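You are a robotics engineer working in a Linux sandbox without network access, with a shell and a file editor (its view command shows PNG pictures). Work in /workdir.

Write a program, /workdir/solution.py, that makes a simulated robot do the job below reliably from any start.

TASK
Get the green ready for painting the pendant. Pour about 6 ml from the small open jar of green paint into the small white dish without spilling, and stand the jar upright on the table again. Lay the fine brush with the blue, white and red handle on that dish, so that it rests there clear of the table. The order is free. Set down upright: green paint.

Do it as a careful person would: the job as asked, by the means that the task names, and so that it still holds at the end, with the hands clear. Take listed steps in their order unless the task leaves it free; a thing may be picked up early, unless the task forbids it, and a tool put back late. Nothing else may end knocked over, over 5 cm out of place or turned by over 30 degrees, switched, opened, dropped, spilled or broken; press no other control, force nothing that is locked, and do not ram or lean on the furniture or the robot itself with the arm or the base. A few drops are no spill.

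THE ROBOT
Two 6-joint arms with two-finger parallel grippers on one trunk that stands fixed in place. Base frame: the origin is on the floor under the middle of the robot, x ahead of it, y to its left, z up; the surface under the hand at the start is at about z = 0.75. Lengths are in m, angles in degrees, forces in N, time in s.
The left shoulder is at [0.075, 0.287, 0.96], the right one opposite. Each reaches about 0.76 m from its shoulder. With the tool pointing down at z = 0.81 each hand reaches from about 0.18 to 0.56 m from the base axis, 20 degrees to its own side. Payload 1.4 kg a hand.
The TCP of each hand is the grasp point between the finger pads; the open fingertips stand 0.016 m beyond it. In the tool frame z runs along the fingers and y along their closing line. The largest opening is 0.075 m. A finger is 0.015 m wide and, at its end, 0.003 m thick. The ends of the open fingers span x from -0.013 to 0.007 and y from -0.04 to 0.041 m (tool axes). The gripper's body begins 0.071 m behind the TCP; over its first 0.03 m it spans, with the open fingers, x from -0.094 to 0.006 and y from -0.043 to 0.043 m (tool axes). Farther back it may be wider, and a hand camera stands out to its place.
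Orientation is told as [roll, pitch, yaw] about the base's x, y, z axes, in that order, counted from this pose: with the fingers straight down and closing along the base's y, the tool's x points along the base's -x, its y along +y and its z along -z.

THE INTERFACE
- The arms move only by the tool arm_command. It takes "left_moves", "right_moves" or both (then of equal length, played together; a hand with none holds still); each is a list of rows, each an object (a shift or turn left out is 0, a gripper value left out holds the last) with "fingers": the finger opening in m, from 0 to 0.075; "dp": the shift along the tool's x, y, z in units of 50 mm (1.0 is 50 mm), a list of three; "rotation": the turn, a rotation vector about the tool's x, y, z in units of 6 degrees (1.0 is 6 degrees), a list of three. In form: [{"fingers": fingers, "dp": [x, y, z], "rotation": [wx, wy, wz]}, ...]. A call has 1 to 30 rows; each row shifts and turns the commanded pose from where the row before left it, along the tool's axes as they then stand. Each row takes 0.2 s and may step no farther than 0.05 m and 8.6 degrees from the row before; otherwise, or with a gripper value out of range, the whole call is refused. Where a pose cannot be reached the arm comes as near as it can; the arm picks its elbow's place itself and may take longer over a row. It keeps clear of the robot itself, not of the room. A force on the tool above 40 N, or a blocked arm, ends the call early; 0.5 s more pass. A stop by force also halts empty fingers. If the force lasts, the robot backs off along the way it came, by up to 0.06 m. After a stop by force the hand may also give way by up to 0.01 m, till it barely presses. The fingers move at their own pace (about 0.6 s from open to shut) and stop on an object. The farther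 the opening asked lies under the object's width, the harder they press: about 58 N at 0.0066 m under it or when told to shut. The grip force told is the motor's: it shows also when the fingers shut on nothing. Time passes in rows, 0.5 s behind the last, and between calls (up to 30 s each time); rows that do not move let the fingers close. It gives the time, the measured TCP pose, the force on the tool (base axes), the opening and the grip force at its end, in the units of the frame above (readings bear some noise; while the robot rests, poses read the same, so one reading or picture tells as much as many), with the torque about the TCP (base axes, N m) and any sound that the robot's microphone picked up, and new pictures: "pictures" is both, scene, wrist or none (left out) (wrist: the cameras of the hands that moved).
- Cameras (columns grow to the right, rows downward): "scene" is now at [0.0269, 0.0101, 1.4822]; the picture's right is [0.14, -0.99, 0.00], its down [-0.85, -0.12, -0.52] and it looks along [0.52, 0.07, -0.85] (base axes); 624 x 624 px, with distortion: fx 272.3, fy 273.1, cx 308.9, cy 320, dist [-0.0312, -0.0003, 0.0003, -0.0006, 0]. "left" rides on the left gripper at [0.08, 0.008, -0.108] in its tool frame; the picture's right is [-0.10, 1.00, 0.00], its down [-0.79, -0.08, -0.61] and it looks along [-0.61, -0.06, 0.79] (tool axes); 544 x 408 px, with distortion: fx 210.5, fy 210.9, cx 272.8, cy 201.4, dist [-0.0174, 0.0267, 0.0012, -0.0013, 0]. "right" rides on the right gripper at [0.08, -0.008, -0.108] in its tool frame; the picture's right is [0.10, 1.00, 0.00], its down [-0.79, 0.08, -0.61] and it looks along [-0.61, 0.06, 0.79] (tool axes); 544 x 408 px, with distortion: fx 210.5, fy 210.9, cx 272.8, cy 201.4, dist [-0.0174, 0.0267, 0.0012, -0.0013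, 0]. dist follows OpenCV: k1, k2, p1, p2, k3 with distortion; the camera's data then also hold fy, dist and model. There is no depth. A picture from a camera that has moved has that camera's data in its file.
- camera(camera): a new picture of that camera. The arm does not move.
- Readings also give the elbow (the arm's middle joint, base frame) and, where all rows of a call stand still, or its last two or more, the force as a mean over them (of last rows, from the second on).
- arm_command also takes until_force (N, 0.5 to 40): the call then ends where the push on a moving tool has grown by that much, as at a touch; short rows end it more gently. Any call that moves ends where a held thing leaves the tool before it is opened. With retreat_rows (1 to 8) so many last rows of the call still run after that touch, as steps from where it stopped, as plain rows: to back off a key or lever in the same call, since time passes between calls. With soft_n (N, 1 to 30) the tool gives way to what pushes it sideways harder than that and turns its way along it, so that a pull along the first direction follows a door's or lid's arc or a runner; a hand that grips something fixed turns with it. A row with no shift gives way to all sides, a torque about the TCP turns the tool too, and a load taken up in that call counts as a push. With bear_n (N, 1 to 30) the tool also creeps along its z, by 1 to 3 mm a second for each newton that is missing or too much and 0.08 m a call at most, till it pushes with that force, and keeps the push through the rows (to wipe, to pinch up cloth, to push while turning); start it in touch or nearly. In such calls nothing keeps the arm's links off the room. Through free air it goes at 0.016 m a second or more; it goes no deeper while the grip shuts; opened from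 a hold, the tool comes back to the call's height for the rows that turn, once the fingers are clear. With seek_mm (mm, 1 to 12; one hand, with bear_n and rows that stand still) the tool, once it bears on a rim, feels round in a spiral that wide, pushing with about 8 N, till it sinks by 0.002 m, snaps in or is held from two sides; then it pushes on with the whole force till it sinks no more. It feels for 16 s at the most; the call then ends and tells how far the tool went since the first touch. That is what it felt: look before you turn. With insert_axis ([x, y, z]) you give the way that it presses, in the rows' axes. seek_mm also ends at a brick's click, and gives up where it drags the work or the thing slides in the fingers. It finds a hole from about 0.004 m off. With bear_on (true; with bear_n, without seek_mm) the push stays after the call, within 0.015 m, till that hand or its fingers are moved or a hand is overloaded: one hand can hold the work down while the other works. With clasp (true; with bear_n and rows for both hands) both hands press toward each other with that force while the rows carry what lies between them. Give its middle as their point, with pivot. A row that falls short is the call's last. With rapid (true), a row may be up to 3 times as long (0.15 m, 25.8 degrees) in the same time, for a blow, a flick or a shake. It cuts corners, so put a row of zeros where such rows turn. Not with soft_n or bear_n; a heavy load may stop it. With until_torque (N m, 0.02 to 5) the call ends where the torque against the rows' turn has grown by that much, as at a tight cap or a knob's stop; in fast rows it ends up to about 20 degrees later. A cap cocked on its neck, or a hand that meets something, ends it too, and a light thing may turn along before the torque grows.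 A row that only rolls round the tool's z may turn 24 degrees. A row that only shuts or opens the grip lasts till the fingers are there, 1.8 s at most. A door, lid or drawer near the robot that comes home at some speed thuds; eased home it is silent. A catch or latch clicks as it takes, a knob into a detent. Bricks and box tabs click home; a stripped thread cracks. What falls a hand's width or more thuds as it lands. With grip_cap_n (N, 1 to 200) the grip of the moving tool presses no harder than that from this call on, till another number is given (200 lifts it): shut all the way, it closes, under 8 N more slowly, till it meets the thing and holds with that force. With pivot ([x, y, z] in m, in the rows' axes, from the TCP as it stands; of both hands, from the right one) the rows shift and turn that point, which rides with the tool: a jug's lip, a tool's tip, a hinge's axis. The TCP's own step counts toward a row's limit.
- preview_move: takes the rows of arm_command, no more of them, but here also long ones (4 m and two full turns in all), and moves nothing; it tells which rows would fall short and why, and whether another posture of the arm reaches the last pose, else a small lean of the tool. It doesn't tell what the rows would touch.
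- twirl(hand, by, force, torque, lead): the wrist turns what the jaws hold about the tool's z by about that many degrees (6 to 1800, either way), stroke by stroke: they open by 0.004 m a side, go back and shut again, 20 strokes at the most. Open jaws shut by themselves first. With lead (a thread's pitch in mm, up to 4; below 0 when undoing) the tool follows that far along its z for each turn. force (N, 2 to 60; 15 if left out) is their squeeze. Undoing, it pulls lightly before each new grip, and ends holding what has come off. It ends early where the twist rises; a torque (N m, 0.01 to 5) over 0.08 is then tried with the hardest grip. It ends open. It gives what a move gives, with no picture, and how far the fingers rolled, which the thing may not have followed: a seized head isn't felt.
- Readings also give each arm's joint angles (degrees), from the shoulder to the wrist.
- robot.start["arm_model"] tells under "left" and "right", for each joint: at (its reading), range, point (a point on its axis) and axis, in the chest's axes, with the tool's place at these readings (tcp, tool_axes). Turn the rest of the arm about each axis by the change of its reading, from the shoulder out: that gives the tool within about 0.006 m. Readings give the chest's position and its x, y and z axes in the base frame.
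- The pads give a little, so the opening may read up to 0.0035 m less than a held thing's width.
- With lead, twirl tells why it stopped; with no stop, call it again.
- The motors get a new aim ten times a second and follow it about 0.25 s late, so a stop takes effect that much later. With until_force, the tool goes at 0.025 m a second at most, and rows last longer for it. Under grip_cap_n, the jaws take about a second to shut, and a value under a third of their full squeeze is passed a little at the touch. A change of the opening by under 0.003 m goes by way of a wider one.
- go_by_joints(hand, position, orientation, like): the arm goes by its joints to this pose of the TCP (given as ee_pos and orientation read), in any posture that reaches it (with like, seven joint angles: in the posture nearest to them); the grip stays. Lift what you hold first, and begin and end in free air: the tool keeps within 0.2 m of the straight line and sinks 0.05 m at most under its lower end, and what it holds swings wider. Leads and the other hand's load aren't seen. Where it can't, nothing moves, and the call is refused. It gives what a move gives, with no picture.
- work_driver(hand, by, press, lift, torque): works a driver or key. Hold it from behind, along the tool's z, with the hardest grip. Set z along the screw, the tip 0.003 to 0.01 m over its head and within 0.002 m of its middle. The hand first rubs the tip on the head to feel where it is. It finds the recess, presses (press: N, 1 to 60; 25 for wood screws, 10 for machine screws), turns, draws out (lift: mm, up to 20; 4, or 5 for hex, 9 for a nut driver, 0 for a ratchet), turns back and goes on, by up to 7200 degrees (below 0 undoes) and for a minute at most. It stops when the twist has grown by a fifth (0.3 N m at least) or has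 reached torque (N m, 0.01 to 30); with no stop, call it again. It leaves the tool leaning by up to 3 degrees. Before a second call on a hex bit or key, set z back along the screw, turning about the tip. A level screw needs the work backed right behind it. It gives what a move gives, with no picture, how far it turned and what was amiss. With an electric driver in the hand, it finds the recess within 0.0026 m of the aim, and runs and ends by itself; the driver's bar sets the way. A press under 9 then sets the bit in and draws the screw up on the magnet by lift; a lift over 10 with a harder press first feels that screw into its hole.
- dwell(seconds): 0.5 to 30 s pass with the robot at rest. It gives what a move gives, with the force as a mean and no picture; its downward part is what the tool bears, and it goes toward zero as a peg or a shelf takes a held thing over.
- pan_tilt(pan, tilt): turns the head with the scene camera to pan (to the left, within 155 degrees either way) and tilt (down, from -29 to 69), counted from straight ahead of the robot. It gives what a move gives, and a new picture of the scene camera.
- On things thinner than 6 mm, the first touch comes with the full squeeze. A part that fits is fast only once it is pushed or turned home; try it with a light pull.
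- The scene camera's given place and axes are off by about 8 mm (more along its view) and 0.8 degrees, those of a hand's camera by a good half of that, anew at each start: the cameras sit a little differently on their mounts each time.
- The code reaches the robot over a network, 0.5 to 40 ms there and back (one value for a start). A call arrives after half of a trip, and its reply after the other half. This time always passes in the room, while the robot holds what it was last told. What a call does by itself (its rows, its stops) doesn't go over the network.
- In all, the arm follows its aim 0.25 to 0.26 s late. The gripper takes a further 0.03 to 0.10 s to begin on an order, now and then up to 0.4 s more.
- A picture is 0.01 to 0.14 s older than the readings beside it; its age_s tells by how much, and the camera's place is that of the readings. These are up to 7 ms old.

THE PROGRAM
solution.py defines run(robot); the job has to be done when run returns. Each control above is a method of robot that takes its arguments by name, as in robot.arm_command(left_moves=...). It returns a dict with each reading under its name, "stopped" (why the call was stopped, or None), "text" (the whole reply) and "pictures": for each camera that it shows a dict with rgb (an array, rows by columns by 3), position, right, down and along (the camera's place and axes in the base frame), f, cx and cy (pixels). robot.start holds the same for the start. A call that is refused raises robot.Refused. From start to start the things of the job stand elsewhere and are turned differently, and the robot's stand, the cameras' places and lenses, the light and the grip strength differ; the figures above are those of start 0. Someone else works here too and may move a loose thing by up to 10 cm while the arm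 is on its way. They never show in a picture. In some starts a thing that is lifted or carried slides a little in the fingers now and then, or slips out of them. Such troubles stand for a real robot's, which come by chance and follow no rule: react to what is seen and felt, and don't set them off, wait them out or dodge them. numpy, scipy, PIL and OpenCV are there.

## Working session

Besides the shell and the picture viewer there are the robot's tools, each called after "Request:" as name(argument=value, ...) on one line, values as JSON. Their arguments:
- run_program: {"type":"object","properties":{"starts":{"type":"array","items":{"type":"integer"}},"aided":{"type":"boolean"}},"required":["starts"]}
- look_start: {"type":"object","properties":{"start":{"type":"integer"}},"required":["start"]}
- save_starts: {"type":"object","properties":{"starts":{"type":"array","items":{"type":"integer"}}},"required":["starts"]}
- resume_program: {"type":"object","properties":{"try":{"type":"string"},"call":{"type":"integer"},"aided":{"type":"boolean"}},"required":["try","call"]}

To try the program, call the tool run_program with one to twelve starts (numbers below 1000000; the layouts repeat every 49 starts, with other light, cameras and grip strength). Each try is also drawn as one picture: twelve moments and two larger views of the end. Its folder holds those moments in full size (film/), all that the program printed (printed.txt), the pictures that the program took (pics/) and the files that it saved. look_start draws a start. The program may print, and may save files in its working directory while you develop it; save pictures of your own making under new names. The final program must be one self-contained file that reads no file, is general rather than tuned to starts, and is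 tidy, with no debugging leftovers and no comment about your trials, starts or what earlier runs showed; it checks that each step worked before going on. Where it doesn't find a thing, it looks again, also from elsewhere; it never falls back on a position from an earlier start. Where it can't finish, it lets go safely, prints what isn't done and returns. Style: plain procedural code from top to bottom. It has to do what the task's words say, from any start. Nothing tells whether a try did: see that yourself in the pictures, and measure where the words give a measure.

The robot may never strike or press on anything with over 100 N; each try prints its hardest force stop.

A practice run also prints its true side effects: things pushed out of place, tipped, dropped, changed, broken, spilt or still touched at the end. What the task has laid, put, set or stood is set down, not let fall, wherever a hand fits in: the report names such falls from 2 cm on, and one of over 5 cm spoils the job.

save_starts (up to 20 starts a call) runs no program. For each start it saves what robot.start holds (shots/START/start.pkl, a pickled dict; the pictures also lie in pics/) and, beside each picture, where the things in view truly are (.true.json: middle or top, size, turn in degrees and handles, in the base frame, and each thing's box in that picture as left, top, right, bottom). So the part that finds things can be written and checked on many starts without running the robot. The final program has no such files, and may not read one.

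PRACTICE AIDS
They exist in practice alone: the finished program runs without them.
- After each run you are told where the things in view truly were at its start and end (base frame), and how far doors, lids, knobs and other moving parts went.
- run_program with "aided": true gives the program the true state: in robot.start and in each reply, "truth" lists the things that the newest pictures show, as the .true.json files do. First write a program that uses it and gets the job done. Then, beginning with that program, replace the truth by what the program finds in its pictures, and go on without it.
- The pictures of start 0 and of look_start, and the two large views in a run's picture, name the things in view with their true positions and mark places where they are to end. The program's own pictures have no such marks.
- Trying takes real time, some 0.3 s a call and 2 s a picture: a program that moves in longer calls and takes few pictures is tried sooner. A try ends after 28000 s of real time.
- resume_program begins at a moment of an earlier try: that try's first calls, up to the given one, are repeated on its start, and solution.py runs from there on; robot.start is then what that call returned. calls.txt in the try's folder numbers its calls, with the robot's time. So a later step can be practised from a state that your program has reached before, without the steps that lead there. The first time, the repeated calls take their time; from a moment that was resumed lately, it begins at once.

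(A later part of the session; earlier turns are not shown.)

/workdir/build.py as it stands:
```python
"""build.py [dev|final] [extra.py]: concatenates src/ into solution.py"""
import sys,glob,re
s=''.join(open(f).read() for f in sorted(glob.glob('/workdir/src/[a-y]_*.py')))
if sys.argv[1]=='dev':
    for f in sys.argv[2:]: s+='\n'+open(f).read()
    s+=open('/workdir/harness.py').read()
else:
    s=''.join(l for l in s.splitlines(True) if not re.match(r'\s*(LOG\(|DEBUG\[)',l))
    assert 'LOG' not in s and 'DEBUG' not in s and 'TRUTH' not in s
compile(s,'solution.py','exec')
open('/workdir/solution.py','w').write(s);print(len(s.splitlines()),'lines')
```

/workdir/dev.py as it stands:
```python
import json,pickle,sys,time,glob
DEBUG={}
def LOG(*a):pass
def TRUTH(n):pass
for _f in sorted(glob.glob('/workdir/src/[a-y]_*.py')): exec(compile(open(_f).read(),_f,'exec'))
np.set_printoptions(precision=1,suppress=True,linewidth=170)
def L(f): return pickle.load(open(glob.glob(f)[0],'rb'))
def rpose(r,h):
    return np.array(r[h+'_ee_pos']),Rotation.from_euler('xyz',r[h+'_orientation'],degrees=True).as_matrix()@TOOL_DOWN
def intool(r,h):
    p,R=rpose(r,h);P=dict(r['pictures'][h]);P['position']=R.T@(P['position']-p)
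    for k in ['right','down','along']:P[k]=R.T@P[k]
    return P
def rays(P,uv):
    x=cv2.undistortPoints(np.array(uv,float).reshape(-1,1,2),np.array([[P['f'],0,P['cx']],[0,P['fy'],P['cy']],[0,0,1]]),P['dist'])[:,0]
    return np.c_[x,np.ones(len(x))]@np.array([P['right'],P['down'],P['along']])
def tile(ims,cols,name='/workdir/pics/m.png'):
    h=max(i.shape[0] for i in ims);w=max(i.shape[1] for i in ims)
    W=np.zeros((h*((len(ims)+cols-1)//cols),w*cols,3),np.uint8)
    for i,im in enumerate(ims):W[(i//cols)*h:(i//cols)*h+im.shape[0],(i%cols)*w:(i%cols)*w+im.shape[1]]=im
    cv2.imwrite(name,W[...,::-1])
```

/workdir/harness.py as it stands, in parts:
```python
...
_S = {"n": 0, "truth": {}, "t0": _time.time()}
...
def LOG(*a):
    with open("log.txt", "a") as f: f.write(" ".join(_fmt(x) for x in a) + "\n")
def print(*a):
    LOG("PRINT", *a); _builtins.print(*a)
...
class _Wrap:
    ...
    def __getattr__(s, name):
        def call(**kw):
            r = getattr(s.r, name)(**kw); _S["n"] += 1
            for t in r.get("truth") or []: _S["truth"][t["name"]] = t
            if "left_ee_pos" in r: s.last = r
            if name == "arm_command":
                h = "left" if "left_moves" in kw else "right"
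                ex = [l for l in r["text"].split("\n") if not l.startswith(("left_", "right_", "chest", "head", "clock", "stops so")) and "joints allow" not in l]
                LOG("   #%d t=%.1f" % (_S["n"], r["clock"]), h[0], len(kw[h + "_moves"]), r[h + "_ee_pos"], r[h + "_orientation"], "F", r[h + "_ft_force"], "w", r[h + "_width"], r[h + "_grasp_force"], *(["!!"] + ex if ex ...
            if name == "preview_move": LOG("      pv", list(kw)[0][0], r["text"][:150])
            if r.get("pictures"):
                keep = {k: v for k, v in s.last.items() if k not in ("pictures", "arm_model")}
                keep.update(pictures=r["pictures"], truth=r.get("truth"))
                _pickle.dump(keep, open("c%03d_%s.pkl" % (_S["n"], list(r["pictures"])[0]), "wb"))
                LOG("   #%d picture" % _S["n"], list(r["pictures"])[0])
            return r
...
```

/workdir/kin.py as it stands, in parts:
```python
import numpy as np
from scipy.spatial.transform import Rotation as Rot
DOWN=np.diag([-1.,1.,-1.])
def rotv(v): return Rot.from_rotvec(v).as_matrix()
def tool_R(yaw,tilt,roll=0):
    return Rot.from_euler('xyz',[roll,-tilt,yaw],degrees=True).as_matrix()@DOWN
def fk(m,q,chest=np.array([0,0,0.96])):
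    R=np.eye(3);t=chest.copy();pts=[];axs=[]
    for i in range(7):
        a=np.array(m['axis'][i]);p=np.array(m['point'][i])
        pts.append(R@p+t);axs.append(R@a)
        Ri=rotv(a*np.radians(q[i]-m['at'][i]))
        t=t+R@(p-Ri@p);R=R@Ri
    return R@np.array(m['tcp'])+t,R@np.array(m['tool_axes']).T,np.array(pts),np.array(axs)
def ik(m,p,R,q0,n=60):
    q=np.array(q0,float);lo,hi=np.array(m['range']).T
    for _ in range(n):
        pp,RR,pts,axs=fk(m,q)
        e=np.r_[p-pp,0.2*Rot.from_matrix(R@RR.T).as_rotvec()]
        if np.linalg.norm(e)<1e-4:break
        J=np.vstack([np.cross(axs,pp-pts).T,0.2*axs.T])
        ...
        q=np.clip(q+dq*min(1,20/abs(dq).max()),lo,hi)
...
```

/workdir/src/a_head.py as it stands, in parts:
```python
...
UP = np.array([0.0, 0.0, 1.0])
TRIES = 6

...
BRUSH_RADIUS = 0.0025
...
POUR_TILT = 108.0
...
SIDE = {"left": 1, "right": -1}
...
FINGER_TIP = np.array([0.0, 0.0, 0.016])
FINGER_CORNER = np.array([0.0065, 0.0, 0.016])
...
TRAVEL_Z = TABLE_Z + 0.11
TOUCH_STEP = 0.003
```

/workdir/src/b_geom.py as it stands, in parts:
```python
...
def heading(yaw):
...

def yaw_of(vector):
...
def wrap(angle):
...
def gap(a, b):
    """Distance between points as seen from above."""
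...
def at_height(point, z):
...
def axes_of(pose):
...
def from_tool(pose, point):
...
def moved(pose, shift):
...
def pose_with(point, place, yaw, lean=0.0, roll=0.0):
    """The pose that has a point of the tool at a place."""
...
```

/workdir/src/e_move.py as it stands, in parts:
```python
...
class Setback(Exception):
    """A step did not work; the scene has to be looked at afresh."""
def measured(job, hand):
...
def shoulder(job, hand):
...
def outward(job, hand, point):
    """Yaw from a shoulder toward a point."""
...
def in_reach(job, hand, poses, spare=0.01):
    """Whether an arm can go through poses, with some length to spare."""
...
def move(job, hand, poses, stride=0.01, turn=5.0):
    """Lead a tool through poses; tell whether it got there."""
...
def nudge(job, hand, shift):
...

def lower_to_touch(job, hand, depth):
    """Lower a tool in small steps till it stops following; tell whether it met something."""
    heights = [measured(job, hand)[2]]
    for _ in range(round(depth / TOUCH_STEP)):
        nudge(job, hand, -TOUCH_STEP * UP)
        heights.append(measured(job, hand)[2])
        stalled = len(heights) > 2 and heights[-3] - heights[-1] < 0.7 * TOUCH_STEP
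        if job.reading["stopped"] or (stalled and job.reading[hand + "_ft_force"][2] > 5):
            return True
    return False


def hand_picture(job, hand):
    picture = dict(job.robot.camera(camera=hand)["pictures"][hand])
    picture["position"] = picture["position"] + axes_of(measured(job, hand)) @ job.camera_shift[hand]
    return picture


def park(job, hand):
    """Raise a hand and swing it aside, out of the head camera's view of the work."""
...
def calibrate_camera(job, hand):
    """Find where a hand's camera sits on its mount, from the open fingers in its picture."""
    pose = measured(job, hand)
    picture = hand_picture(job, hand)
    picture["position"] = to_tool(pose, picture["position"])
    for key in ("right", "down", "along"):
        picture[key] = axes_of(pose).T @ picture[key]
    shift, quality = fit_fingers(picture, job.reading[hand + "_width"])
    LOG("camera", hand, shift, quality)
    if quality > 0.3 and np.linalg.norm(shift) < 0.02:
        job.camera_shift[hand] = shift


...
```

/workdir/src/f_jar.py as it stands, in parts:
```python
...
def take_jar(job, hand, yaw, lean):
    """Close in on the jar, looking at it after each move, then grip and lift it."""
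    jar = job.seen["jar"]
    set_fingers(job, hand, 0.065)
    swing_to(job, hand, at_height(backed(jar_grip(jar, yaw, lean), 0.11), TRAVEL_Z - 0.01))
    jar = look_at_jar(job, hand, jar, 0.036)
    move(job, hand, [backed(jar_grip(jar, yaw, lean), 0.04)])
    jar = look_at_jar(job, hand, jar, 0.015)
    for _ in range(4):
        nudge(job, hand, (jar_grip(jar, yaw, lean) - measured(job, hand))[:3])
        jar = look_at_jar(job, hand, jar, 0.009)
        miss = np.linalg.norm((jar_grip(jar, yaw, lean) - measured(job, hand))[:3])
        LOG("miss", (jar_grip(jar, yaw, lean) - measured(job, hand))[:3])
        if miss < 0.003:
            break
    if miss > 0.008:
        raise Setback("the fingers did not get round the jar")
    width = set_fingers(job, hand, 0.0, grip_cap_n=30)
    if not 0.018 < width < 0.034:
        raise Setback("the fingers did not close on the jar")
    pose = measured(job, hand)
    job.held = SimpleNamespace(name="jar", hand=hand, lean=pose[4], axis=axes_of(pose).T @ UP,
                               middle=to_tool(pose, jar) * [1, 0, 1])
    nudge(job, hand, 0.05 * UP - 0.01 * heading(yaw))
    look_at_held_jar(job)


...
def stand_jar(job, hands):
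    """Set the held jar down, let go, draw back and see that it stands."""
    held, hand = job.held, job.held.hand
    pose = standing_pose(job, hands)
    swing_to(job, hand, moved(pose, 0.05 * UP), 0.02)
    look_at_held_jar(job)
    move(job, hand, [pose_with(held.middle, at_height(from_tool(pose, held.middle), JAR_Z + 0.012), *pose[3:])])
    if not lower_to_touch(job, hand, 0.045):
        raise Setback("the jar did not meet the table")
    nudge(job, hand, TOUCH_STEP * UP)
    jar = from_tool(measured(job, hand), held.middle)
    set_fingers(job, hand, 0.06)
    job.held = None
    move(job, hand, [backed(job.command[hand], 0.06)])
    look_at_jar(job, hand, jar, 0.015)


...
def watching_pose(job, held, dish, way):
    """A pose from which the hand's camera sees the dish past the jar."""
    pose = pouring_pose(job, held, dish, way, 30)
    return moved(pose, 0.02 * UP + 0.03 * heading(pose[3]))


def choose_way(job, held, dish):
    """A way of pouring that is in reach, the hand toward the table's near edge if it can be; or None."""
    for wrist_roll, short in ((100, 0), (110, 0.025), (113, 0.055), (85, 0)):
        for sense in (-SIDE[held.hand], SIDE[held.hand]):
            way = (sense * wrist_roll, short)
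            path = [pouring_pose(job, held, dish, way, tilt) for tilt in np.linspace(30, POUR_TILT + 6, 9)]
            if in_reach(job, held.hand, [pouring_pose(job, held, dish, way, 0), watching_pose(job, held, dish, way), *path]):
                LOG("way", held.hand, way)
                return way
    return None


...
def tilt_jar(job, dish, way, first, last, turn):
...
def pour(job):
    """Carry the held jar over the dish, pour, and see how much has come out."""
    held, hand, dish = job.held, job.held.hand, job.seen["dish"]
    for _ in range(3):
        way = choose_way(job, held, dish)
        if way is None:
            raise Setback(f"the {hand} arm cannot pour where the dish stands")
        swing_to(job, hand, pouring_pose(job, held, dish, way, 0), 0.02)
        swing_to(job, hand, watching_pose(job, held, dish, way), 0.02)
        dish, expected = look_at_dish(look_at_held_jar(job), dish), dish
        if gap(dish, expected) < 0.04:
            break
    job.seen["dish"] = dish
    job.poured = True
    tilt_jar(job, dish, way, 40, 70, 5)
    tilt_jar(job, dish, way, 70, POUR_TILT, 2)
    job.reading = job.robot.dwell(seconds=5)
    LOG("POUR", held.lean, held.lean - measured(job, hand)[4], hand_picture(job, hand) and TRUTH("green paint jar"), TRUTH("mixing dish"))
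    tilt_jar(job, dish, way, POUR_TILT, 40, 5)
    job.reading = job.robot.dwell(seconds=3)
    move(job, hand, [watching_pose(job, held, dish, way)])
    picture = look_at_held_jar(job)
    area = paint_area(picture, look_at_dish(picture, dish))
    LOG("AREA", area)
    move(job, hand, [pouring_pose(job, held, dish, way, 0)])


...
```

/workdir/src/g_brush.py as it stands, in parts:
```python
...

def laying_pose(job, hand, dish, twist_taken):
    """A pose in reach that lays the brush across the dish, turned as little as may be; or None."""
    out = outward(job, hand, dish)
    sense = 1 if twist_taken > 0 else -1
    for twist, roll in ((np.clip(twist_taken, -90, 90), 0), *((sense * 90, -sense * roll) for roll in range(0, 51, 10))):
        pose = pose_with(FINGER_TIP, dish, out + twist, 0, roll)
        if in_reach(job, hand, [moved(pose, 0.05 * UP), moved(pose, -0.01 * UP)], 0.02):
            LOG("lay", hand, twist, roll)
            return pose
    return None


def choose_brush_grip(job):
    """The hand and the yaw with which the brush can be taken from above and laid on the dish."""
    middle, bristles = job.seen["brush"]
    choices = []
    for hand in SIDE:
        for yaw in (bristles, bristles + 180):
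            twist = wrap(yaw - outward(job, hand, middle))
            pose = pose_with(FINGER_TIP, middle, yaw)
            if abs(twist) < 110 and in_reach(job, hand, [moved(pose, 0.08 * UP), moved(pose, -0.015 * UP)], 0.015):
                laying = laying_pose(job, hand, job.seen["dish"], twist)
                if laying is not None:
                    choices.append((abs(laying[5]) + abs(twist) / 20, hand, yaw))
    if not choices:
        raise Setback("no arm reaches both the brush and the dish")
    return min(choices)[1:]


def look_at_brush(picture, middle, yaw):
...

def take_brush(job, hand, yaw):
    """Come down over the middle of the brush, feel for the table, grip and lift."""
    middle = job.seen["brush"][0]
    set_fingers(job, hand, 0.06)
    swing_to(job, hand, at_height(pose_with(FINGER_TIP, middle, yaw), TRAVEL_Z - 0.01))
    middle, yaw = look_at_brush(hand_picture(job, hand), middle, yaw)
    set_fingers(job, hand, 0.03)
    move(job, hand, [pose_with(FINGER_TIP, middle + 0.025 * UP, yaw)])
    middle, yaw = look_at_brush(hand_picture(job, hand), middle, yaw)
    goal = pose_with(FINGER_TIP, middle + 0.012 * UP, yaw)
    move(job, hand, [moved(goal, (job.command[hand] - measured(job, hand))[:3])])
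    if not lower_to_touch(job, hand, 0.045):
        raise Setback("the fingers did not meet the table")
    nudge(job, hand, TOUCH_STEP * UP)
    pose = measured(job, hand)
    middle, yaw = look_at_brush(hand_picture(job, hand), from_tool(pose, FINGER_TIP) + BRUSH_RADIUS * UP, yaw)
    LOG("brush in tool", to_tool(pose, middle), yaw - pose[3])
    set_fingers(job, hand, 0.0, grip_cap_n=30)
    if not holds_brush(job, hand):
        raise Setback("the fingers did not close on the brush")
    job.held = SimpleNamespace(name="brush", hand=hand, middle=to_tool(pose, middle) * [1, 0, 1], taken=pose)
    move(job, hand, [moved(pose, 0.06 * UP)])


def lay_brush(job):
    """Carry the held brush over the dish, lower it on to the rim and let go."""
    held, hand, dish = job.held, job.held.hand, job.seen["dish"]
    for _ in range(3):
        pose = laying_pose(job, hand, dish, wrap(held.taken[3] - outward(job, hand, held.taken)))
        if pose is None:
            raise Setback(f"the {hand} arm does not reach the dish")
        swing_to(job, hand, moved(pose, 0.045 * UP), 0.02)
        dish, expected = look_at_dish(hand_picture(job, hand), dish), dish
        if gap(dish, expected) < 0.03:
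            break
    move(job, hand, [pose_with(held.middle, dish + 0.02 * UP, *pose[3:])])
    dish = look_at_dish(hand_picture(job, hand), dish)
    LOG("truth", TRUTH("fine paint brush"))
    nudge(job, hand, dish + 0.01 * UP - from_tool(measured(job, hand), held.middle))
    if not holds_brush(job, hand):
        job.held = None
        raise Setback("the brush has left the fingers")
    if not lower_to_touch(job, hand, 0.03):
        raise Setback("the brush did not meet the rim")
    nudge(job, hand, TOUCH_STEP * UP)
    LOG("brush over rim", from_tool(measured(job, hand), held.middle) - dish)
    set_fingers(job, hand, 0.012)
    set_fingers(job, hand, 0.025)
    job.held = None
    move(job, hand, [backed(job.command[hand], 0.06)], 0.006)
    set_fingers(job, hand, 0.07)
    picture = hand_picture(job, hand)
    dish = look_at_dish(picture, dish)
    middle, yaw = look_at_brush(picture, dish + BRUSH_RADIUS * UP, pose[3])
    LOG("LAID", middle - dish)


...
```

```bash
cd /workdir; cut -c1-210 runs/014_start0/log.txt | head -100; tail -1 runs/014_start0/log.txt
```

```text
   #1 t=2.5 l 10 [0.3405 0.441 1.022] [0.4 -50 -0.2] F [0.3 -2.2 0.3] w 0.0752 0
   #2 picture left
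camera left [0.007 -0.0019 -0.0066] 0.6488
   #3 t=4.7 r 8 [0.3394 -0.4405 1.02] [0.1 -49.3 0.2] F [0.9 -2.3 1.4] w 0.075 0
   #4 picture right
camera right [0.0032 0.0003 -0.0014] 0.6168
   #5 picture scene
search_dish 0.7796 [0.476 0.078 0.776]
search_jar 1.038 [0.52 -0.155 0.7685]
search_brush 0.151 [0.498 -0.098 0.75] 180
      pv l every row is in reach
way left [-100 0]
      pv l left hand would fall short: row 5 (row 5: the arm is stretched; short by 0.032 m and 2.0 degrees; no clear posture reaches the last pose from here; it
      pv l every row is in reach
      pv l every row is in reach
      pv l every row is in reach
      pv l every row is in reach
grip left 0 43 0
   #12 t=8.1 l 3 [0.3405 0.4402 1.021] [0.2 -49.9 -0.1] F [0.8 0.7 1.3] w 0.0648 0
   #13 t=13.2 l 23 [0.4628 -0.0992 0.8535] [-0.2 -43.5 -45.1] F [-5.5 5.6 0.5] w 0.0648 0.1
   #14 picture left
fit_jar [0.5187 -0.1828 0.7669] 0.8958 truth [[0.511 -0.175 0.768] 130 0]
   #15 t=15.7 l 9 [0.4972 -0.1598 0.807] [-0.3 -43.6 -45] F [-7.4 8.3 0.6] w 0.0648 0.1
   #16 picture left
fit_jar [0.5128 -0.1821 0.7713] 0.8309 truth [[0.511 -0.175 0.768] 130 0]
   #17 t=17.0 l 4 [0.5101 -0.1798 0.7762] [-0.2 -43.6 -45] F [-10.6 12.6 3.5] w 0.0648 0.1
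   #18 picture left
fit_jar [0.5128 -0.1849 0.7732] 0.8036 truth [[0.511 -0.175 0.768] 130 0]
miss [-0.0002 -0.0021 0.0016]
   #19 t=19.8 l 3 [0.5102 -0.1806 0.7762] [-0.1 -43.4 -44.6] F [-4.5 5.3 0.7] w 0.0288 28.4
   #20 t=21.5 l 6 [0.5016 -0.17 0.8076] [0 -41.8 -44.6] F [-0.6 -2 -2.3] w 0.0288 28.3
   #21 picture left
held jar [0.001 -0.0006 0.0032] 0.7583 truth [[0.501 -0.165 0.799] 130 2]
      pv l every row is in reach
way left [-100 0]
   #23 t=25.2 l 15 [0.4813 0.0892 0.8283] [-0.1 -43.2 -113.8] F [0.2 -1.2 0.5] w 0.0288 28.6
   #24 t=26.9 l 6 [0.4697 0.0702 0.8443] [-0.6 -13.8 -125.8] F [7.9 -2.7 -0.5] w 0.0288 27.9
   #25 picture left
held jar [-0.0008 -0.0016 0.004] 0.759 truth [[0.467 0.076 0.84] 50 28]
search_dish 0.6707 [0.472 0.06 0.776]
fit_dish [0.4725 0.06 0.7782] 0.7128 [1.481 1.004] truth [[0.468 0.062 0.763] -158 0]
   #26 t=29.8 l 11 [0.4881 0.0726 0.8164] [-0.5 25.8 -140.3] F [7.2 -7.8 -3.5] w 0.0288 28.4
   #27 t=34.5 l 21 [0.4841 0.0656 0.8384] [1.5 63.4 -142.4] F [0.4 -1.5 -0.2] w 0.0288 28.3
   #29 picture left
POUR 43.4 106.9 [[0.487 0.079 0.829] -130 105] [[0.468 0.062 0.763] -158 0]
   #30 t=44.1 l 18 [0.4886 0.0742 0.8386] [0.4 -3.1 -131.9] F [-2.4 1.1 0.5] w 0.0288 28.4
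   #32 t=49.0 l 4 [0.4684 0.0536 0.8515] [-0.3 -13 -128.3] F [-3.8 1.7 -1.3] w 0.0288 27.5
   #33 picture left
held jar [-0.003 -0.0019 0.0063] 0.7366 truth [[0.465 0.058 0.847] 47 29]
search_dish 0.7408 [0.4725 0.06 0.776]
fit_dish [0.4735 0.0604 0.7781] 0.8406 [1.508 1.187] truth [[0.468 0.062 0.763] -158 0]
AREA 1138
   #34 t=51.0 l 7 [0.4833 0.0762 0.8297] [0.4 -43 -115.7] F [2.7 -1.3 0.7] w 0.0288 28.5
      pv l every row is in reach
stand at [0.472 -0.191 0.7685] 0 0.1225 0.04966
   #36 t=54.5 l 15 [0.47 -0.1836 0.8251] [-0.1 -43.7 -49.9] F [-5.1 7.2 1] w 0.0288 27.7
   #37 picture left
held jar [0.0001 -0.0015 0.0046] 0.7703 truth [[0.469 -0.179 0.818] 125 0]
   #38 t=55.9 l 4 [0.47 -0.1853 0.7912] [-0.2 -43.7 -50] F [-1.4 1.9 1.3] w 0.0288 28.2
   #39 t=56.6 l 1 [0.4695 -0.1846 0.7868] [-0.2 -43.6 -50] F [-2.5 4.6 1.5] w 0.0284 28.1
   #40 t=57.3 l 1 [0.4692 -0.1846 0.7836] [-0.2 -43.6 -50] F [-1.1 2.2 1] w 0.0284 27.3
   #41 t=58.0 l 1 [0.4695 -0.185 0.7816] [-0.2 -43.7 -50] F [-0.2 2.1 1.5] w 0.0284 27.8
   #42 t=58.7 l 1 [0.4692 -0.1848 0.7774] [-0.2 -43.5 -50] F [-0.7 1.2 0.4] w 0.0284 28.2
   #43 t=59.4 l 1 [0.4711 -0.1848 0.7757] [-0.2 -43.8 -49.9] F [-5.6 6.4 3.5] w 0.0284 28.1
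   #44 t=60.1 l 1 [0.4703 -0.1866 0.7764] [-0.1 -44.1 -50] F [1.4 -0.2 1] w 0.0284 28
   #45 t=60.8 l 1 [0.4716 -0.1874 0.7759] [-0.1 -44.4 -50] F [-2 3.1 3.6] w 0.0284 28
   #46 t=61.5 l 1 [0.4722 -0.1887 0.7759] [-0.1 -44.8 -50] F [-3 3.5 2.7] w 0.0284 28.1
   #47 t=62.2 l 1 [0.4732 -0.1895 0.776] [-0.1 -45.2 -50] F [-2.4 4.4 5] w 0.0284 28.3
   #48 t=62.9 l 1 [0.4741 -0.1904 0.7757] [-0.1 -45.5 -50] F [-3.9 3.9 5.4] w 0.0284 28
   #49 t=63.6 l 1 [0.4743 -0.1903 0.7757] [-0.1 -45.5 -50] F [-6.7 8.8 5.2] w 0.0284 27.6
   #50 t=64.9 l 3 [0.474 -0.1894 0.7725] [-0.2 -45.2 -49.9] F [-3.9 4.2 3] w 0.0593 0
   #51 t=66.6 l 6 [0.4431 -0.1523 0.7937] [-0.1 -42.9 -50.2] F [4.7 -6.8 -2.6] w 0.0593 0
   #52 picture left
fit_jar [0.4808 -0.1964 0.7726] 0.8031 truth [[0.474 -0.185 0.768] 125 0]
   #53 t=68.0 l 4 [0.4271 -0.1329 0.8547] [-0.1 -43.4 -50.2] F [5.5 -6.2 -1.7] w 0.0593 0
   #54 t=72.5 l 20 [0.3404 0.4406 1.015] [-0.5 -49.4 0.7] F [0 -1.5 -2.7] w 0.0593 0
   #55 picture scene
search_dish 0.7523 [0.476 0.078 0.776]
search_jar 0.9598 [0.484 -0.167 0.7685]
search_brush 0.1622 [0.498 -0.098 0.75] 180
      pv l left hand would fall short: row 4, 5, 6 (row 4: the arm can't take that pose from this posture; short by 0.058 m and 4.0 degrees; no clear posture rea
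      pv r right hand would fall short: row 4, 5 (row 4: joint 4 at its end (1 is at the shoulder); short by 0.021 m and 2.0 degrees; another posture of the arm 
PRINT Setback: no arm reaches both the brush and the dish
   #58 t=75.7 l 3 [0.3402 0.4398 1.016] [-0.5 -49.5 0.5] F [1.1 1.3 -1.1] w 0.0696 0
   #59 t=77.0 r 3 [0.3393 -0.4399 1.019] [0.3 -49.4 0.1] F [0.1 -1 1.6] w 0.0702 0.1
   #60 picture scene
search_dish 0.754 [0.476 0.078 0.776]
search_jar 0.9592 [0.484 -0.167 0.7685]
search_brush 0.163 [0.498 -0.098 0.75] 180
      pv l left hand would fall short: row 4, 5, 6 (row 4: the arm can't take that pose from this posture; short by 0.058 m and 4.0 degrees; no clear posture rea
      pv r right hand would fall short: row 4, 5 (row 4: joint 4 at its end (1 is at the shoulder); short by 0.021 m and 2.0 degrees; another posture of the arm 
PRINT Setback: no arm reaches both the brush and the dish
   #63 t=80.1 l 3 [0.3402 0.4398 1.016] [-0.5 -49.6 0.5] F [0.3 0.9 -0.4] w 0.0696 0.1
   #64 t=81.2 r 3 [0.3392 -0.4399 1.019] [0.3 -49.4 0.1] F [1 -0.8 0.3] w 0.0702 0.1
   #65 picture scene
search_dish 0.7537 [0.476 0.078 0.776]
search_jar 0.9646 [0.484 -0.167 0.7685]
search_brush 0.1508 [0.498 -0.098 0.75] 180
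      pv l left hand would fall short: row 4, 5, 6 (row 4: the arm can't take that pose from this posture; short by 0.058 m and 4.0 degrees; no clear posture rea
      pv r right hand would fall short: row 4, 5 (row 4: joint 4 at its end (1 is at the shoulder); short by 0.021 m and 2.0 degrees; another posture of the arm 
END calls 84 clock 97.6 real 173.8
```

View /workdir/runs/014_start0/film.png

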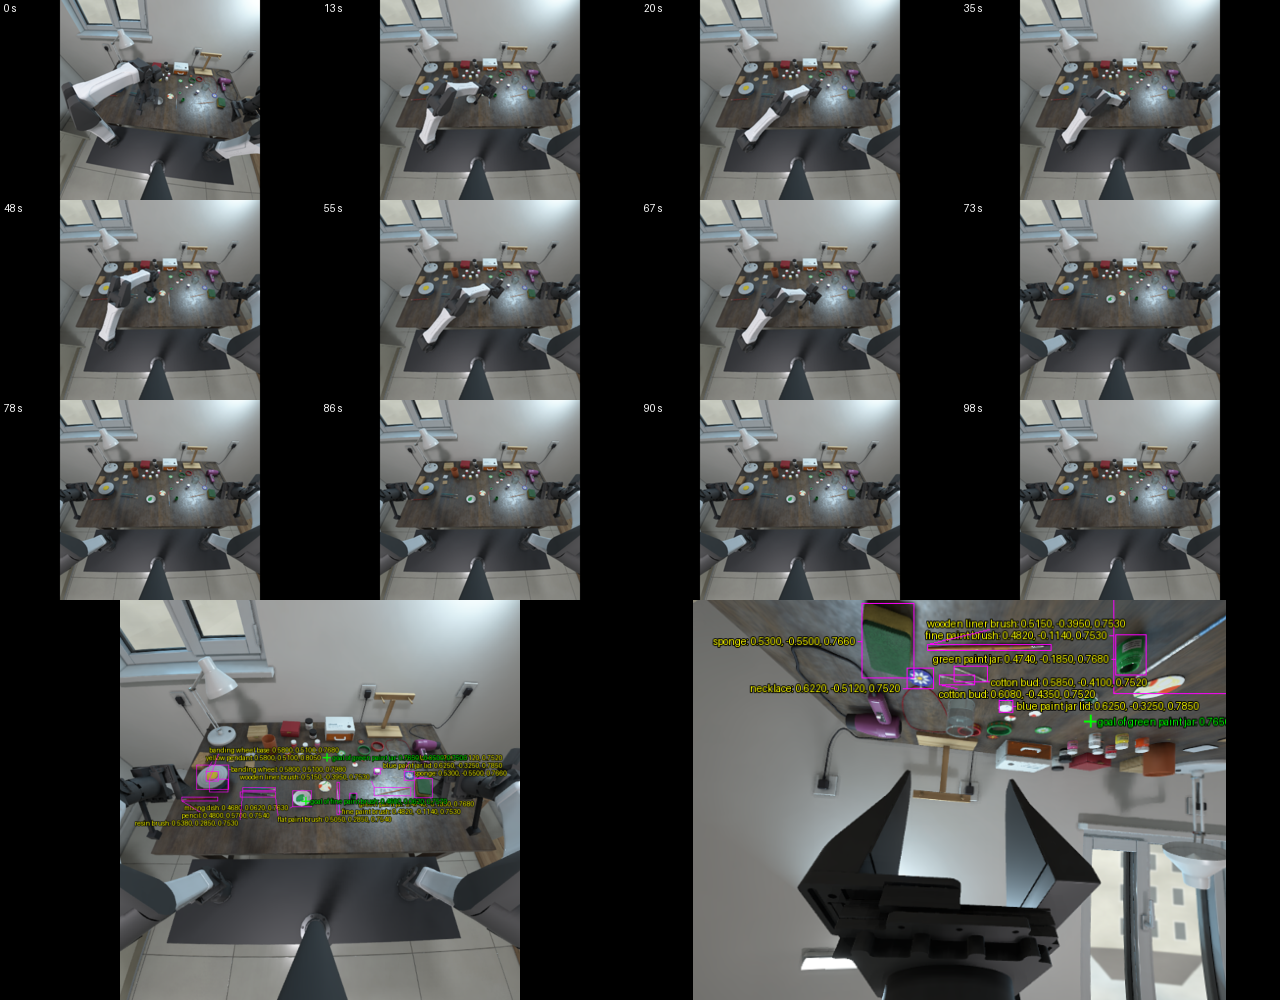

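```bash
cd /workdir; python - <<'E'
exec(open('dev.py').read())
import kin
s=L('shots/0/start.pkl');m=s['arm_model']['right']
def reach(z,tw,lean,roll):
    best=0;q=[0,45,0,85,40,90,-tw]
    for r in np.arange(0.36,0.75,0.01):
        p=pose_with(FINGER_TIP,np.array([0.06+r,-0.3,z]),tw,lean,roll)
        q,e=kin.ik(m,p[:3],axes_of(p),q,25)
        if e>1e-3:break
        best=r
    return best
for z in (0.745,0.80,0.84):
  print('z',z)
  for tw in (0,45,70,90,110):
    print('  tw',tw,'lean',['%.2f'%reach(z,tw,l,0) for l in (0,10,20,30)],'roll',['%.2f'%reach(z,tw,0,l) for l in (-10,-20,-30,-40,-50)])
E
cat > show.py <<'E'
import sys
exec(open('/workdir/dev.py').read())
# show.py run cols scale calls...
run=sys.argv[1];cols=int(sys.argv[2]);sc=float(sys.argv[3]);ims=[]
fs=sorted(glob.glob(f'/workdir/runs/{run}/c*.pkl'))
if len(sys.argv)>4: fs=[f for f in fs if str(int(f.split('/')[-1][1:4])) in sys.argv[4:]]
for f in fs:
    r=L(f);k=list(r['pictures'])[0];im=r['pictures'][k]['rgb']
    im=im[::-1,::-1] if k!='scene' else cv2.resize(im[190:426,150:464],(544,408))
    im=cv2.resize(im,None,fx=sc,fy=sc,interpolation=cv2.INTER_AREA if sc<1 else cv2.INTER_CUBIC)
    cv2.putText(im,f.split('/')[-2][4:]+' '+f.split('/')[-1][:6],(2,12),0,0.45,(255,255,0));ims.append(im)
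tile(ims,cols)
E
python show.py 014_start0 3 0.8 14 18 21 25 29 33
```

```text
z 0.745
  tw 0 lean ['0.49', '0.53', '0.58', '0.62'] roll ['0.49', '0.48', '0.47', '0.46', '0.44']
  tw 45 lean ['0.50', '0.53', '0.56', '0.59'] roll ['0.53', '0.56', '0.58', '0.60', '0.62']
  tw 70 lean ['0.51', '0.53', '0.55', '0.56'] roll ['0.56', '0.60', '0.63', '0.67', '0.69']
  tw 90 lean ['0.53', '0.53', '0.53', '0.52'] roll ['0.57', '0.62', '0.66', '0.70', '0.72']
  tw 110 lean ['0.54', '0.53', '0.51', '0.00'] roll ['0.59', '0.63', '0.67', '0.70', '0.73']
z 0.8
  tw 0 lean ['0.48', '0.52', '0.57', '0.62'] roll ['0.48', '0.47', '0.47', '0.46', '0.44']
  tw 45 lean ['0.49', '0.52', '0.56', '0.59'] roll ['0.52', '0.55', '0.58', '0.60', '0.62']
  tw 70 lean ['0.51', '0.52', '0.54', '0.55'] roll ['0.55', '0.59', '0.63', '0.66', '0.70']
  tw 90 lean ['0.52', '0.52', '0.52', '0.52'] roll ['0.57', '0.61', '0.66', '0.69', '0.73']
  tw 110 lean ['0.54', '0.52', '0.50', '0.00'] roll ['0.58', '0.62', '0.67', '0.70', '0.73']
z 0.84
  tw 0 lean ['0.47', '0.51', '0.56', '0.61'] roll ['0.47', '0.46', '0.46', '0.44', '0.42']
  tw 45 lean ['0.48', '0.51', '0.55', '0.58'] roll ['0.51', '0.54', '0.57', '0.60', '0.62']
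  tw 70 lean ['0.50', '0.51', '0.53', '0.54'] roll ['0.54', '0.58', '0.62', '0.66', '0.69']
  tw 90 lean ['0.51', '0.51', '0.51', '0.50'] roll ['0.56', '0.60', '0.65', '0.69', '0.73']
  tw 110 lean ['0.53', '0.51', '0.48', '0.00'] roll ['0.57', '0.62', '0.66', '0.70', '0.73']
```

View /workdir/pics/m.png

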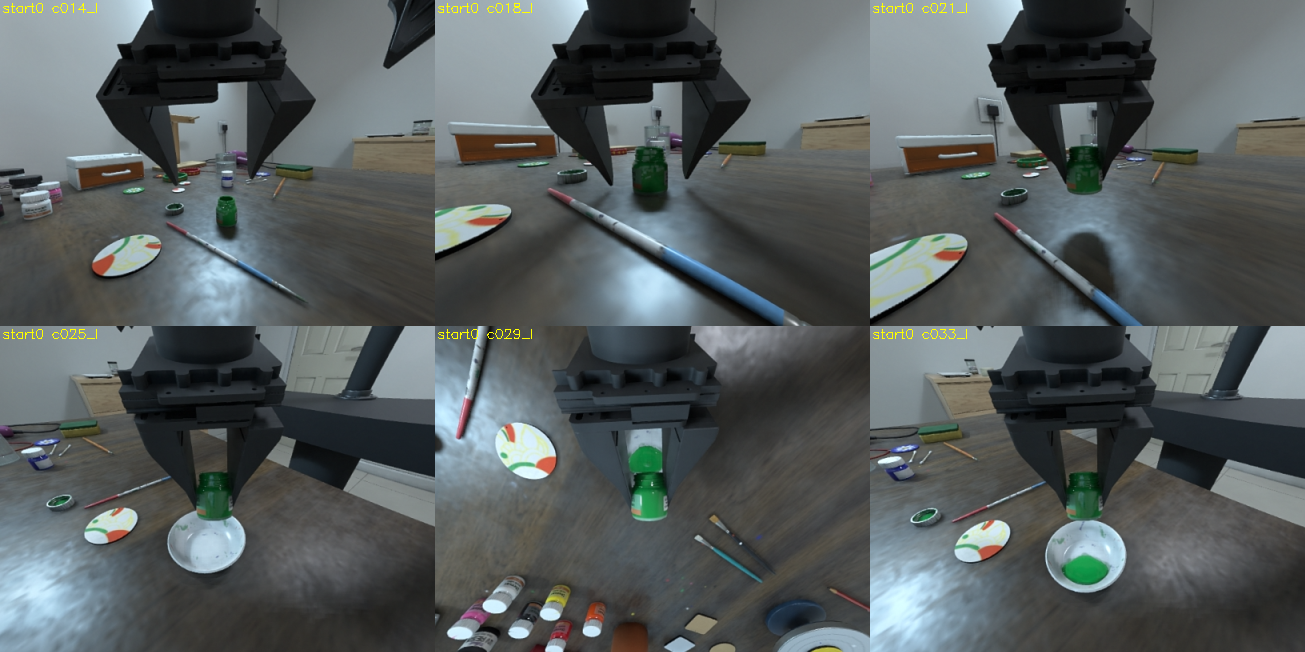

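```bash
cd /workdir; cat > ed.py <<'E'
def sub(f,*pairs):
    p='/workdir/src/'+f;s=open(p).read()
    for a,b in zip(pairs[::2],pairs[1::2]):
        assert s.count(a)==1,(s.count(a),a)
        s=s.replace(a,b)
    open(p,'w').write(s)
def func(f,name,new):
    import re
    p='/workdir/src/'+f;s=open(p).read()
    m=re.search(r'^def '+name+r'\(.*?(?=\n\n\n|\n?\Z)',s,re.S|re.M);assert m,name
    open(p,'w').write(s[:m.start()]+new.strip('\n')+s[m.end():] if new else s[:m.start()].rstrip('\n')+s[m.end():])
E
python - <<'E'
from ed import *
func('e_move.py','hand_picture','''
def hand_picture(job, hand):
    job.reading = job.robot.arm_command(**{hand + "_moves": [{"dp": [0, 0, 0]}]}, pictures="wrist")
    picture = dict(job.reading["pictures"][hand])
    picture["position"] = picture["position"] + axes_of(measured(job, hand)) @ job.camera_shift[hand]
    return picture
''')
func('e_move.py','lower_to_touch','''
def lower_to_touch(job, hand, depth):
    """Lower a tool in small steps till it stops following, and ease off a step; tell whether it stopped."""
    heights = [measured(job, hand)[2]]
    for _ in range(round(depth / TOUCH_STEP)):
        if not nudge(job, hand, -TOUCH_STEP * UP) and job.reading["stopped"]:
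            return True
        heights.append(measured(job, hand)[2])
        steps = 2 if job.reading[hand + "_ft_force"][2] > 5 else 3
        if len(heights) > steps and heights[-1 - steps] - heights[-1] < 0.7 * TOUCH_STEP:
            nudge(job, hand, TOUCH_STEP * UP)
            return True
    return False
''')
sub('f_jar.py','''    nudge(job, hand, TOUCH_STEP * UP)
''','','nudge(job, hand, 0.05 * UP - 0.01 * heading(yaw))','move(job, hand, [moved(pose, 0.055 * UP - 0.015 * heading(yaw))])',
'''way, 30)
    return moved(pose, 0.02 * UP + 0.03 * heading(pose[3]))''','''way, 45)
    return moved(pose, 0.02 * UP + 0.05 * heading(pose[3]))''','tilt_jar(job, dish, way, 40, 70, 5)','tilt_jar(job, dish, way, 50, 70, 5)','POUR_TILT, 40, 5)','POUR_TILT, 45, 5)','np.linspace(30, POUR_TILT + 6, 9)','np.linspace(45, POUR_TILT + 6, 8)')
func('g_brush.py','laying_pose','''
def laying_pose(job, hand, taken, dish):
    """A pose in reach that has the brush, taken at another pose, level across the dish; or None.

    Tipping the hand about the brush keeps the brush level and lets the arm reach farther.
    """
    twist_taken = wrap(taken[3] - outward(job, hand, taken))
    sense = 1 if twist_taken > 0 else -1
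    for twist, tip in [(min(abs(twist_taken), 90), 0)] + [(80, tip) for tip in range(0, 51, 10)]:
        angles = [-taken[4], -sense * tip, outward(job, hand, dish) + sense * twist]
        roll, pitch, yaw = Rotation.from_euler("yxz", angles, degrees=True).as_euler("xyz", degrees=True)
        pose = pose_with(FINGER_TIP, dish, yaw, -pitch, roll)
        if in_reach(job, hand, [moved(pose, 0.05 * UP), moved(pose, -0.01 * UP)], 0.02):
            LOG("lay", hand, twist, tip)
            return pose
    return None
''')
func('g_brush.py','choose_brush_grip','''
def choose_brush_grip(job):
    """Hand, yaw and lean with which the brush can be taken from above and laid on the dish."""
    middle, bristles = job.seen["brush"]
    for lean in (0, 12, 24):
        choices = []
        for hand in SIDE:
            out = outward(job, hand, middle)
            pose = pose_with(FINGER_TIP, middle, out + wrap(2 * (bristles - out)) / 2, lean)
            if in_reach(job, hand, [moved(pose, 0.07 * UP), moved(pose, -0.015 * UP)], 0.015):
                laying = laying_pose(job, hand, pose, job.seen["dish"])
                if laying is not None:
                    choices.append((abs(laying[5]) + gap(middle, shoulder(job, hand)), hand, pose[3], lean))
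        if choices:
            return min(choices)[1:]
    raise Setback("no arm reaches both the brush and the dish")
''')
sub('g_brush.py','def take_brush(job, hand, yaw):','def take_brush(job, hand, yaw, lean):',
'at_height(pose_with(FINGER_TIP, middle, yaw), TRAVEL_Z - 0.01)','pose_with(FINGER_TIP, middle + 0.07 * UP, yaw, lean)',
'middle + 0.025 * UP, yaw)','middle + 0.025 * UP, yaw, lean)','middle + 0.012 * UP, yaw)','middle + 0.012 * UP, yaw, lean)',
'''    nudge(job, hand, TOUCH_STEP * UP)
    pose = measured''','    pose = measured','''    nudge(job, hand, TOUCH_STEP * UP)
    LOG("brush over''','    LOG("brush over','from_tool(pose, FINGER_TIP) + BRUSH','from_tool(pose, FINGER_CORNER) + BRUSH',
'dish + BRUSH_RADIUS * UP, pose[3])','dish + BRUSH_RADIUS * UP, yaw_of(axes_of(pose)[:, 1]) + 90)',
'laying_pose(job, hand, dish, wrap(held.taken[3] - outward(job, hand, held.taken)))','laying_pose(job, hand, held.taken, dish)')
sub('a_head.py','TRIES = 6','TRIES = 4')
s=open('harness.py').read()
s=s.replace('''                LOG("   #%d picture" % _S["n"], list(r["pictures"])[0])''','''                if name != "arm_command": LOG("   #%d picture" % _S["n"], list(r["pictures"])[0])''').replace('h[0], len(kw','h[0] + ("P" if r.get("pictures") else ""), len(kw')
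open('harness.py','w').write(s)
E
python build.py dev
```

```text
917 lines
```

Request:
run_program(starts=[0,1,2,8], aided=true)

```text
start 0: the program ran to its end; ended at 133 s after 108 calls; force stops 0; side effects: none; picture: runs/015_start0/film.png
truly, at the start (base frame, m): green paint jar middle [0.511, -0.175, 0.768], turned 130.0 degrees; mixing dish middle [0.468, 0.062, 0.763], turned -158.0 degrees; work table top [0.765, -0.05, 0.75], turned -90.0 degrees; fine paint brush middle [0.482, -0.114, 0.753], turned 180.0 degrees; wooden liner brush middle [0.515, -0.395, 0.753], turned 103.0 degrees; sponge middle [0.53, -0.55, 0.766]; cotton bud middle [0.585, -0.41, 0.752], turned 70.0 degrees; flat paint brush middle [0.505, 0.285, 0.754], turned -98.0 degrees; cotton bud middle [0.608, -0.435, 0.752], turned 81.0 degrees; half-painted pendant middle [0.55, -0.052, 0.751], turned -90.0 degrees; necklace middle [0.622, -0.512, 0.752], turned -90.0 degrees; resin brush middle [0.538, 0.285, 0.753], turned -94.0 degrees; blue paint jar lid middle [0.625, -0.325, 0.785], turned -80.0 degrees
truly, at the end (base frame, m): green paint jar middle [0.47, -0.183, 0.768], turned 124.0 degrees; mixing dish middle [0.468, 0.062, 0.763], turned -160.0 degrees; work table top [0.765, -0.05, 0.75], turned -90.0 degrees; fine paint brush middle [0.461, 0.07, 0.778], turned 146.0 degrees; wooden liner brush middle [0.515, -0.395, 0.753], turned 103.0 degrees; sponge middle [0.53, -0.55, 0.766]; yellow pendant middle [0.58, 0.51, 0.805], turned -90.0 degrees; pencil middle [0.48, 0.57, 0.754], turned -86.0 degrees; banding wheel middle [0.58, 0.51, 0.798], turned to -0.0 degrees (shut 0.0, open 360.0); flat paint brush middle [0.505, 0.285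, 0.754], turned -98.0 degrees; cotton bud middle [0.585, -0.41, 0.752], turned 70.0 degrees; banding wheel base middle [0.58, 0.51, 0.768], turned -90.0 degrees; resin brush middle [0.538, 0.285, 0.753], turned -94.0 degrees; cotton bud middle [0.608, -0.435, 0.752], turned 81.0 degrees; blue paint jar lid middle [0.625, -0.325, 0.785], turned -80.0 degrees; necklace middle [0.622, -0.512, 0.752], turned -90.0 degrees
truly, parts that move: banding wheel turns from 0 (shut) to 360 (open) degrees: -0 at the start, -0 to -0 on the way, -0 at the end

start 1: the program ran to its end; ended at 266 s after 241 calls; force stops 0; side effects: jar green tipped; spilled 5 ml or g; something was spilt; picture: runs/015_start1/film.png
truly, at the start (base frame, m): green paint jar middle [0.684, -0.081, 0.768], turned -50.0 degrees; mixing dish middle [0.493, 0.167, 0.763], turned -3.0 degrees; work table top [0.765, 0.0, 0.75], turned -90.0 degrees; fine paint brush middle [0.336, -0.071, 0.753], turned -138.0 degrees; sponge middle [0.53, -0.5, 0.766]; wooden liner brush middle [0.515, -0.345, 0.753], turned 103.0 degrees; flat paint brush middle [0.505, 0.335, 0.754], turned -98.0 degrees; half-painted pendant middle [0.55, -0.001, 0.751], turned -90.0 degrees; resin brush middle [0.538, 0.335, 0.753], turned -94.0 degrees; cotton bud middle [0.585, -0.36, 0.752], turned 70.0 degrees; cotton bud middle [0.608, -0.385, 0.752], turned 81.0 degrees; necklace middle [0.622, -0.462, 0.752], turned -90.0 degrees; blue paint jar lid middle [0.625, -0.275, 0.785], turned -80.0 degrees; blue paint jar middle [0.625, -0.275, 0.768], turned -80.0 degrees
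truly, at the end (base frame, m): green paint jar middle [0.508, -0.073, 0.764], turned -119.0 degrees; mixing dish middle [0.484, 0.166, 0.763], turned 19.0 degrees; work table top [0.765, 0.0, 0.75], turned -90.0 degrees; fine paint brush middle [0.481, 0.163, 0.778], turned -42.0 degrees; sponge middle [0.53, -0.5, 0.766]; flat paint brush middle [0.505, 0.335, 0.754], turned -98.0 degrees; wooden liner brush middle [0.515, -0.345, 0.753], turned 103.0 degrees; yellow pendant middle [0.58, 0.56, 0.805], turned -90.0 degrees; resin brush middle [0.538, 0.335, 0.753], turned -94.0 degrees; banding wheel middle [0.58, 0.56, 0.798], turned to -0.0 degrees (shut 0.0, open 360.0); pencil middle [0.48, 0.62, 0.754], turned -86.0 degrees; cotton bud middle [0.585, -0.36, 0.752], turned 70.0 degrees; banding wheel base middle [0.58, 0.56, 0.768], turned -90.0 degrees; cotton bud middle [0.608, -0.385, 0.752], turned 81.0 degrees; necklace middle [0.622, -0.462, 0.752], turned -90.0 degrees; blue paint jar lid middle [0.625, -0.275, 0.785], turned -80.0 degrees
truly, parts that move: banding wheel turns from 0 (shut) to 360 (open) degrees: -0 at the start, -0 to -0 on the way, -0 at the end
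Setback: the jar has left the fingers
Setback: the jar is not standing where it was expected
Setback: the brush did not meet the rim

start 2: the program ran to its end; ended at 174 s after 127 calls; force stops 0; side effects: jar green tipped; spilled 5 ml or g; mixing dish was pushed out of place; something was spilt; picture: runs/015_start2/film.png
truly, at the start (base frame, m): green paint jar middle [0.434, -0.13, 0.768], turned 75.0 degrees; mixing dish middle [0.409, 0.089, 0.763], turned -111.0 degrees; work table top [0.715, 0.0, 0.75], turned -90.0 degrees; fine paint brush middle [0.263, -0.183, 0.753], turned -51.0 degrees; half-painted pendant middle [0.5, -0.001, 0.751], turned -90.0 degrees; sponge middle [0.48, -0.5, 0.766]; wooden liner brush middle [0.465, -0.345, 0.753], turned 103.0 degrees; flat paint brush middle [0.455, 0.335, 0.754], turned -98.0 degrees; resin brush middle [0.488, 0.335, 0.753], turned -94.0 degrees; green paint jar lid middle [0.552, -0.097, 0.755], turned -90.0 degrees; cotton bud middle [0.535, -0.36, 0.752], turned 70.0 degrees; cotton bud middle [0.558, -0.385, 0.752], turned 81.0 degrees; necklace middle [0.572, -0.462, 0.752], turned -90.0 degrees; blue paint jar lid middle [0.575, -0.275, 0.785], turned -80.0 degrees; yellow paint jar lid middle [0.705, 0.128, 0.785], turned -68.0 degrees; blue paint jar middle [0.575, -0.275, 0.768], turned -80.0 degrees
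truly, at the end (base frame, m): green paint jar middle [0.364, -0.05, 0.764], turned -92.0 degrees; mixing dish middle [0.389, 0.016, 0.763], turned 175.0 degrees; work table top [0.715, 0.0, 0.75], turned -90.0 degrees; fine paint brush middle [0.391, 0.014, 0.778], turned -40.0 degrees; sponge middle [0.48, -0.5, 0.766]; wooden liner brush middle [0.465, -0.345, 0.753], turned 103.0 degrees; yellow pendant middle [0.53, 0.56, 0.805], turned -90.0 degrees; flat paint brush middle [0.455, 0.335, 0.754], turned -98.0 degrees; banding wheel middle [0.53, 0.56, 0.798], turned to -0.0 degrees (shut 0.0, open 360.0); resin brush middle [0.488, 0.335, 0.753], turned -94.0 degrees; pencil middle [0.43, 0.62, 0.754], turned -86.0 degrees; cotton bud middle [0.535, -0.36, 0.752], turned 70.0 degrees; banding wheel base middle [0.53, 0.56, 0.768], turned -90.0 degrees; cotton bud middle [0.558, -0.385, 0.752], turned 81.0 degrees; necklace middle [0.572, -0.462, 0.752], turned -90.0 degrees; blue paint jar lid middle [0.575, -0.275, 0.785], turned -80.0 degrees
truly, parts that move: banding wheel turns from 0 (shut) to 360 (open) degrees: -0 at the start, -0 to -0 on the way, -0 at the end
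Setback: the jar has left the fingers
Setback: the fingers did not get round the jar
Setback: cannot find the jar
Setback: cannot find the jar
Not done: pouring the paint

start 8: the program ran to its end; ended at 201 s after 244 calls; force stops 0; side effects: none; picture: runs/015_start8/film.png
truly, at the start (base frame, m): green paint jar middle [0.712, 0.004, 0.768], turned 97.0 degrees; mixing dish middle [0.294, 0.132, 0.763], turned -111.0 degrees; work table top [0.765, 0.05, 0.75], turned -90.0 degrees; fine paint brush middle [0.268, -0.078, 0.753], turned 91.0 degrees; sponge middle [0.53, -0.45, 0.766]; flat paint brush middle [0.505, 0.385, 0.754], turned -98.0 degrees; wooden liner brush middle [0.515, -0.295, 0.753], turned 103.0 degrees; resin brush middle [0.538, 0.385, 0.753], turned -94.0 degrees; half-painted pendant middle [0.55, 0.048, 0.751], turned -90.0 degrees; cotton bud middle [0.585, -0.31, 0.752], turned 70.0 degrees; cotton bud middle [0.608, -0.335, 0.752], turned 81.0 degrees; necklace middle [0.622, -0.412, 0.752], turned -90.0 degrees; blue paint jar lid middle [0.625, -0.225, 0.785], turned -80.0 degrees
truly, at the end (base frame, m): green paint jar middle [0.712, 0.004, 0.768], turned 97.0 degrees; mixing dish middle [0.294, 0.132, 0.763], turned -111.0 degrees; work table top [0.765, 0.05, 0.75], turned -90.0 degrees; fine paint brush middle [0.285, -0.066, 0.753], turned 91.0 degrees; sponge middle [0.53, -0.45, 0.766]; flat paint brush middle [0.505, 0.385, 0.754], turned -98.0 degrees; resin brush middle [0.538, 0.385, 0.753], turned -94.0 degrees; wooden liner brush middle [0.515, -0.295, 0.753], turned 103.0 degrees; yellow pendant middle [0.58, 0.61, 0.805], turned -90.0 degrees; banding wheel middle [0.58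, 0.61, 0.798], turned to -0.0 degrees (shut 0.0, open 360.0); cotton bud middle [0.585, -0.31, 0.752], turned 70.0 degrees; pencil middle [0.48, 0.67, 0.754], turned -86.0 degrees; necklace middle [0.622, -0.412, 0.752], turned -90.0 degrees; cotton bud middle [0.608, -0.335, 0.752], turned 81.0 degrees; banding wheel base middle [0.58, 0.61, 0.768], turned -90.0 degrees; blue paint jar lid middle [0.625, -0.225, 0.785], turned -80.0 degrees
truly, parts that move: banding wheel turns from 0 (shut) to 360 (open) degrees: -0 at the start, -0 to -0 on the way, -0 at the end
Setback: no arm can pour where the dish stands
Setback: no arm can pour where the dish stands
Setback: no arm can pour where the dish stands
Setback: no arm can pour where the dish stands
Not done: pouring the paint
Setback: the dish is not where it was expected
Setback: the dish is not where it was expected
Setback: the dish is not where it was expected
Setback: the dish is not where it was expected
Not done: laying the brush on the dish
```

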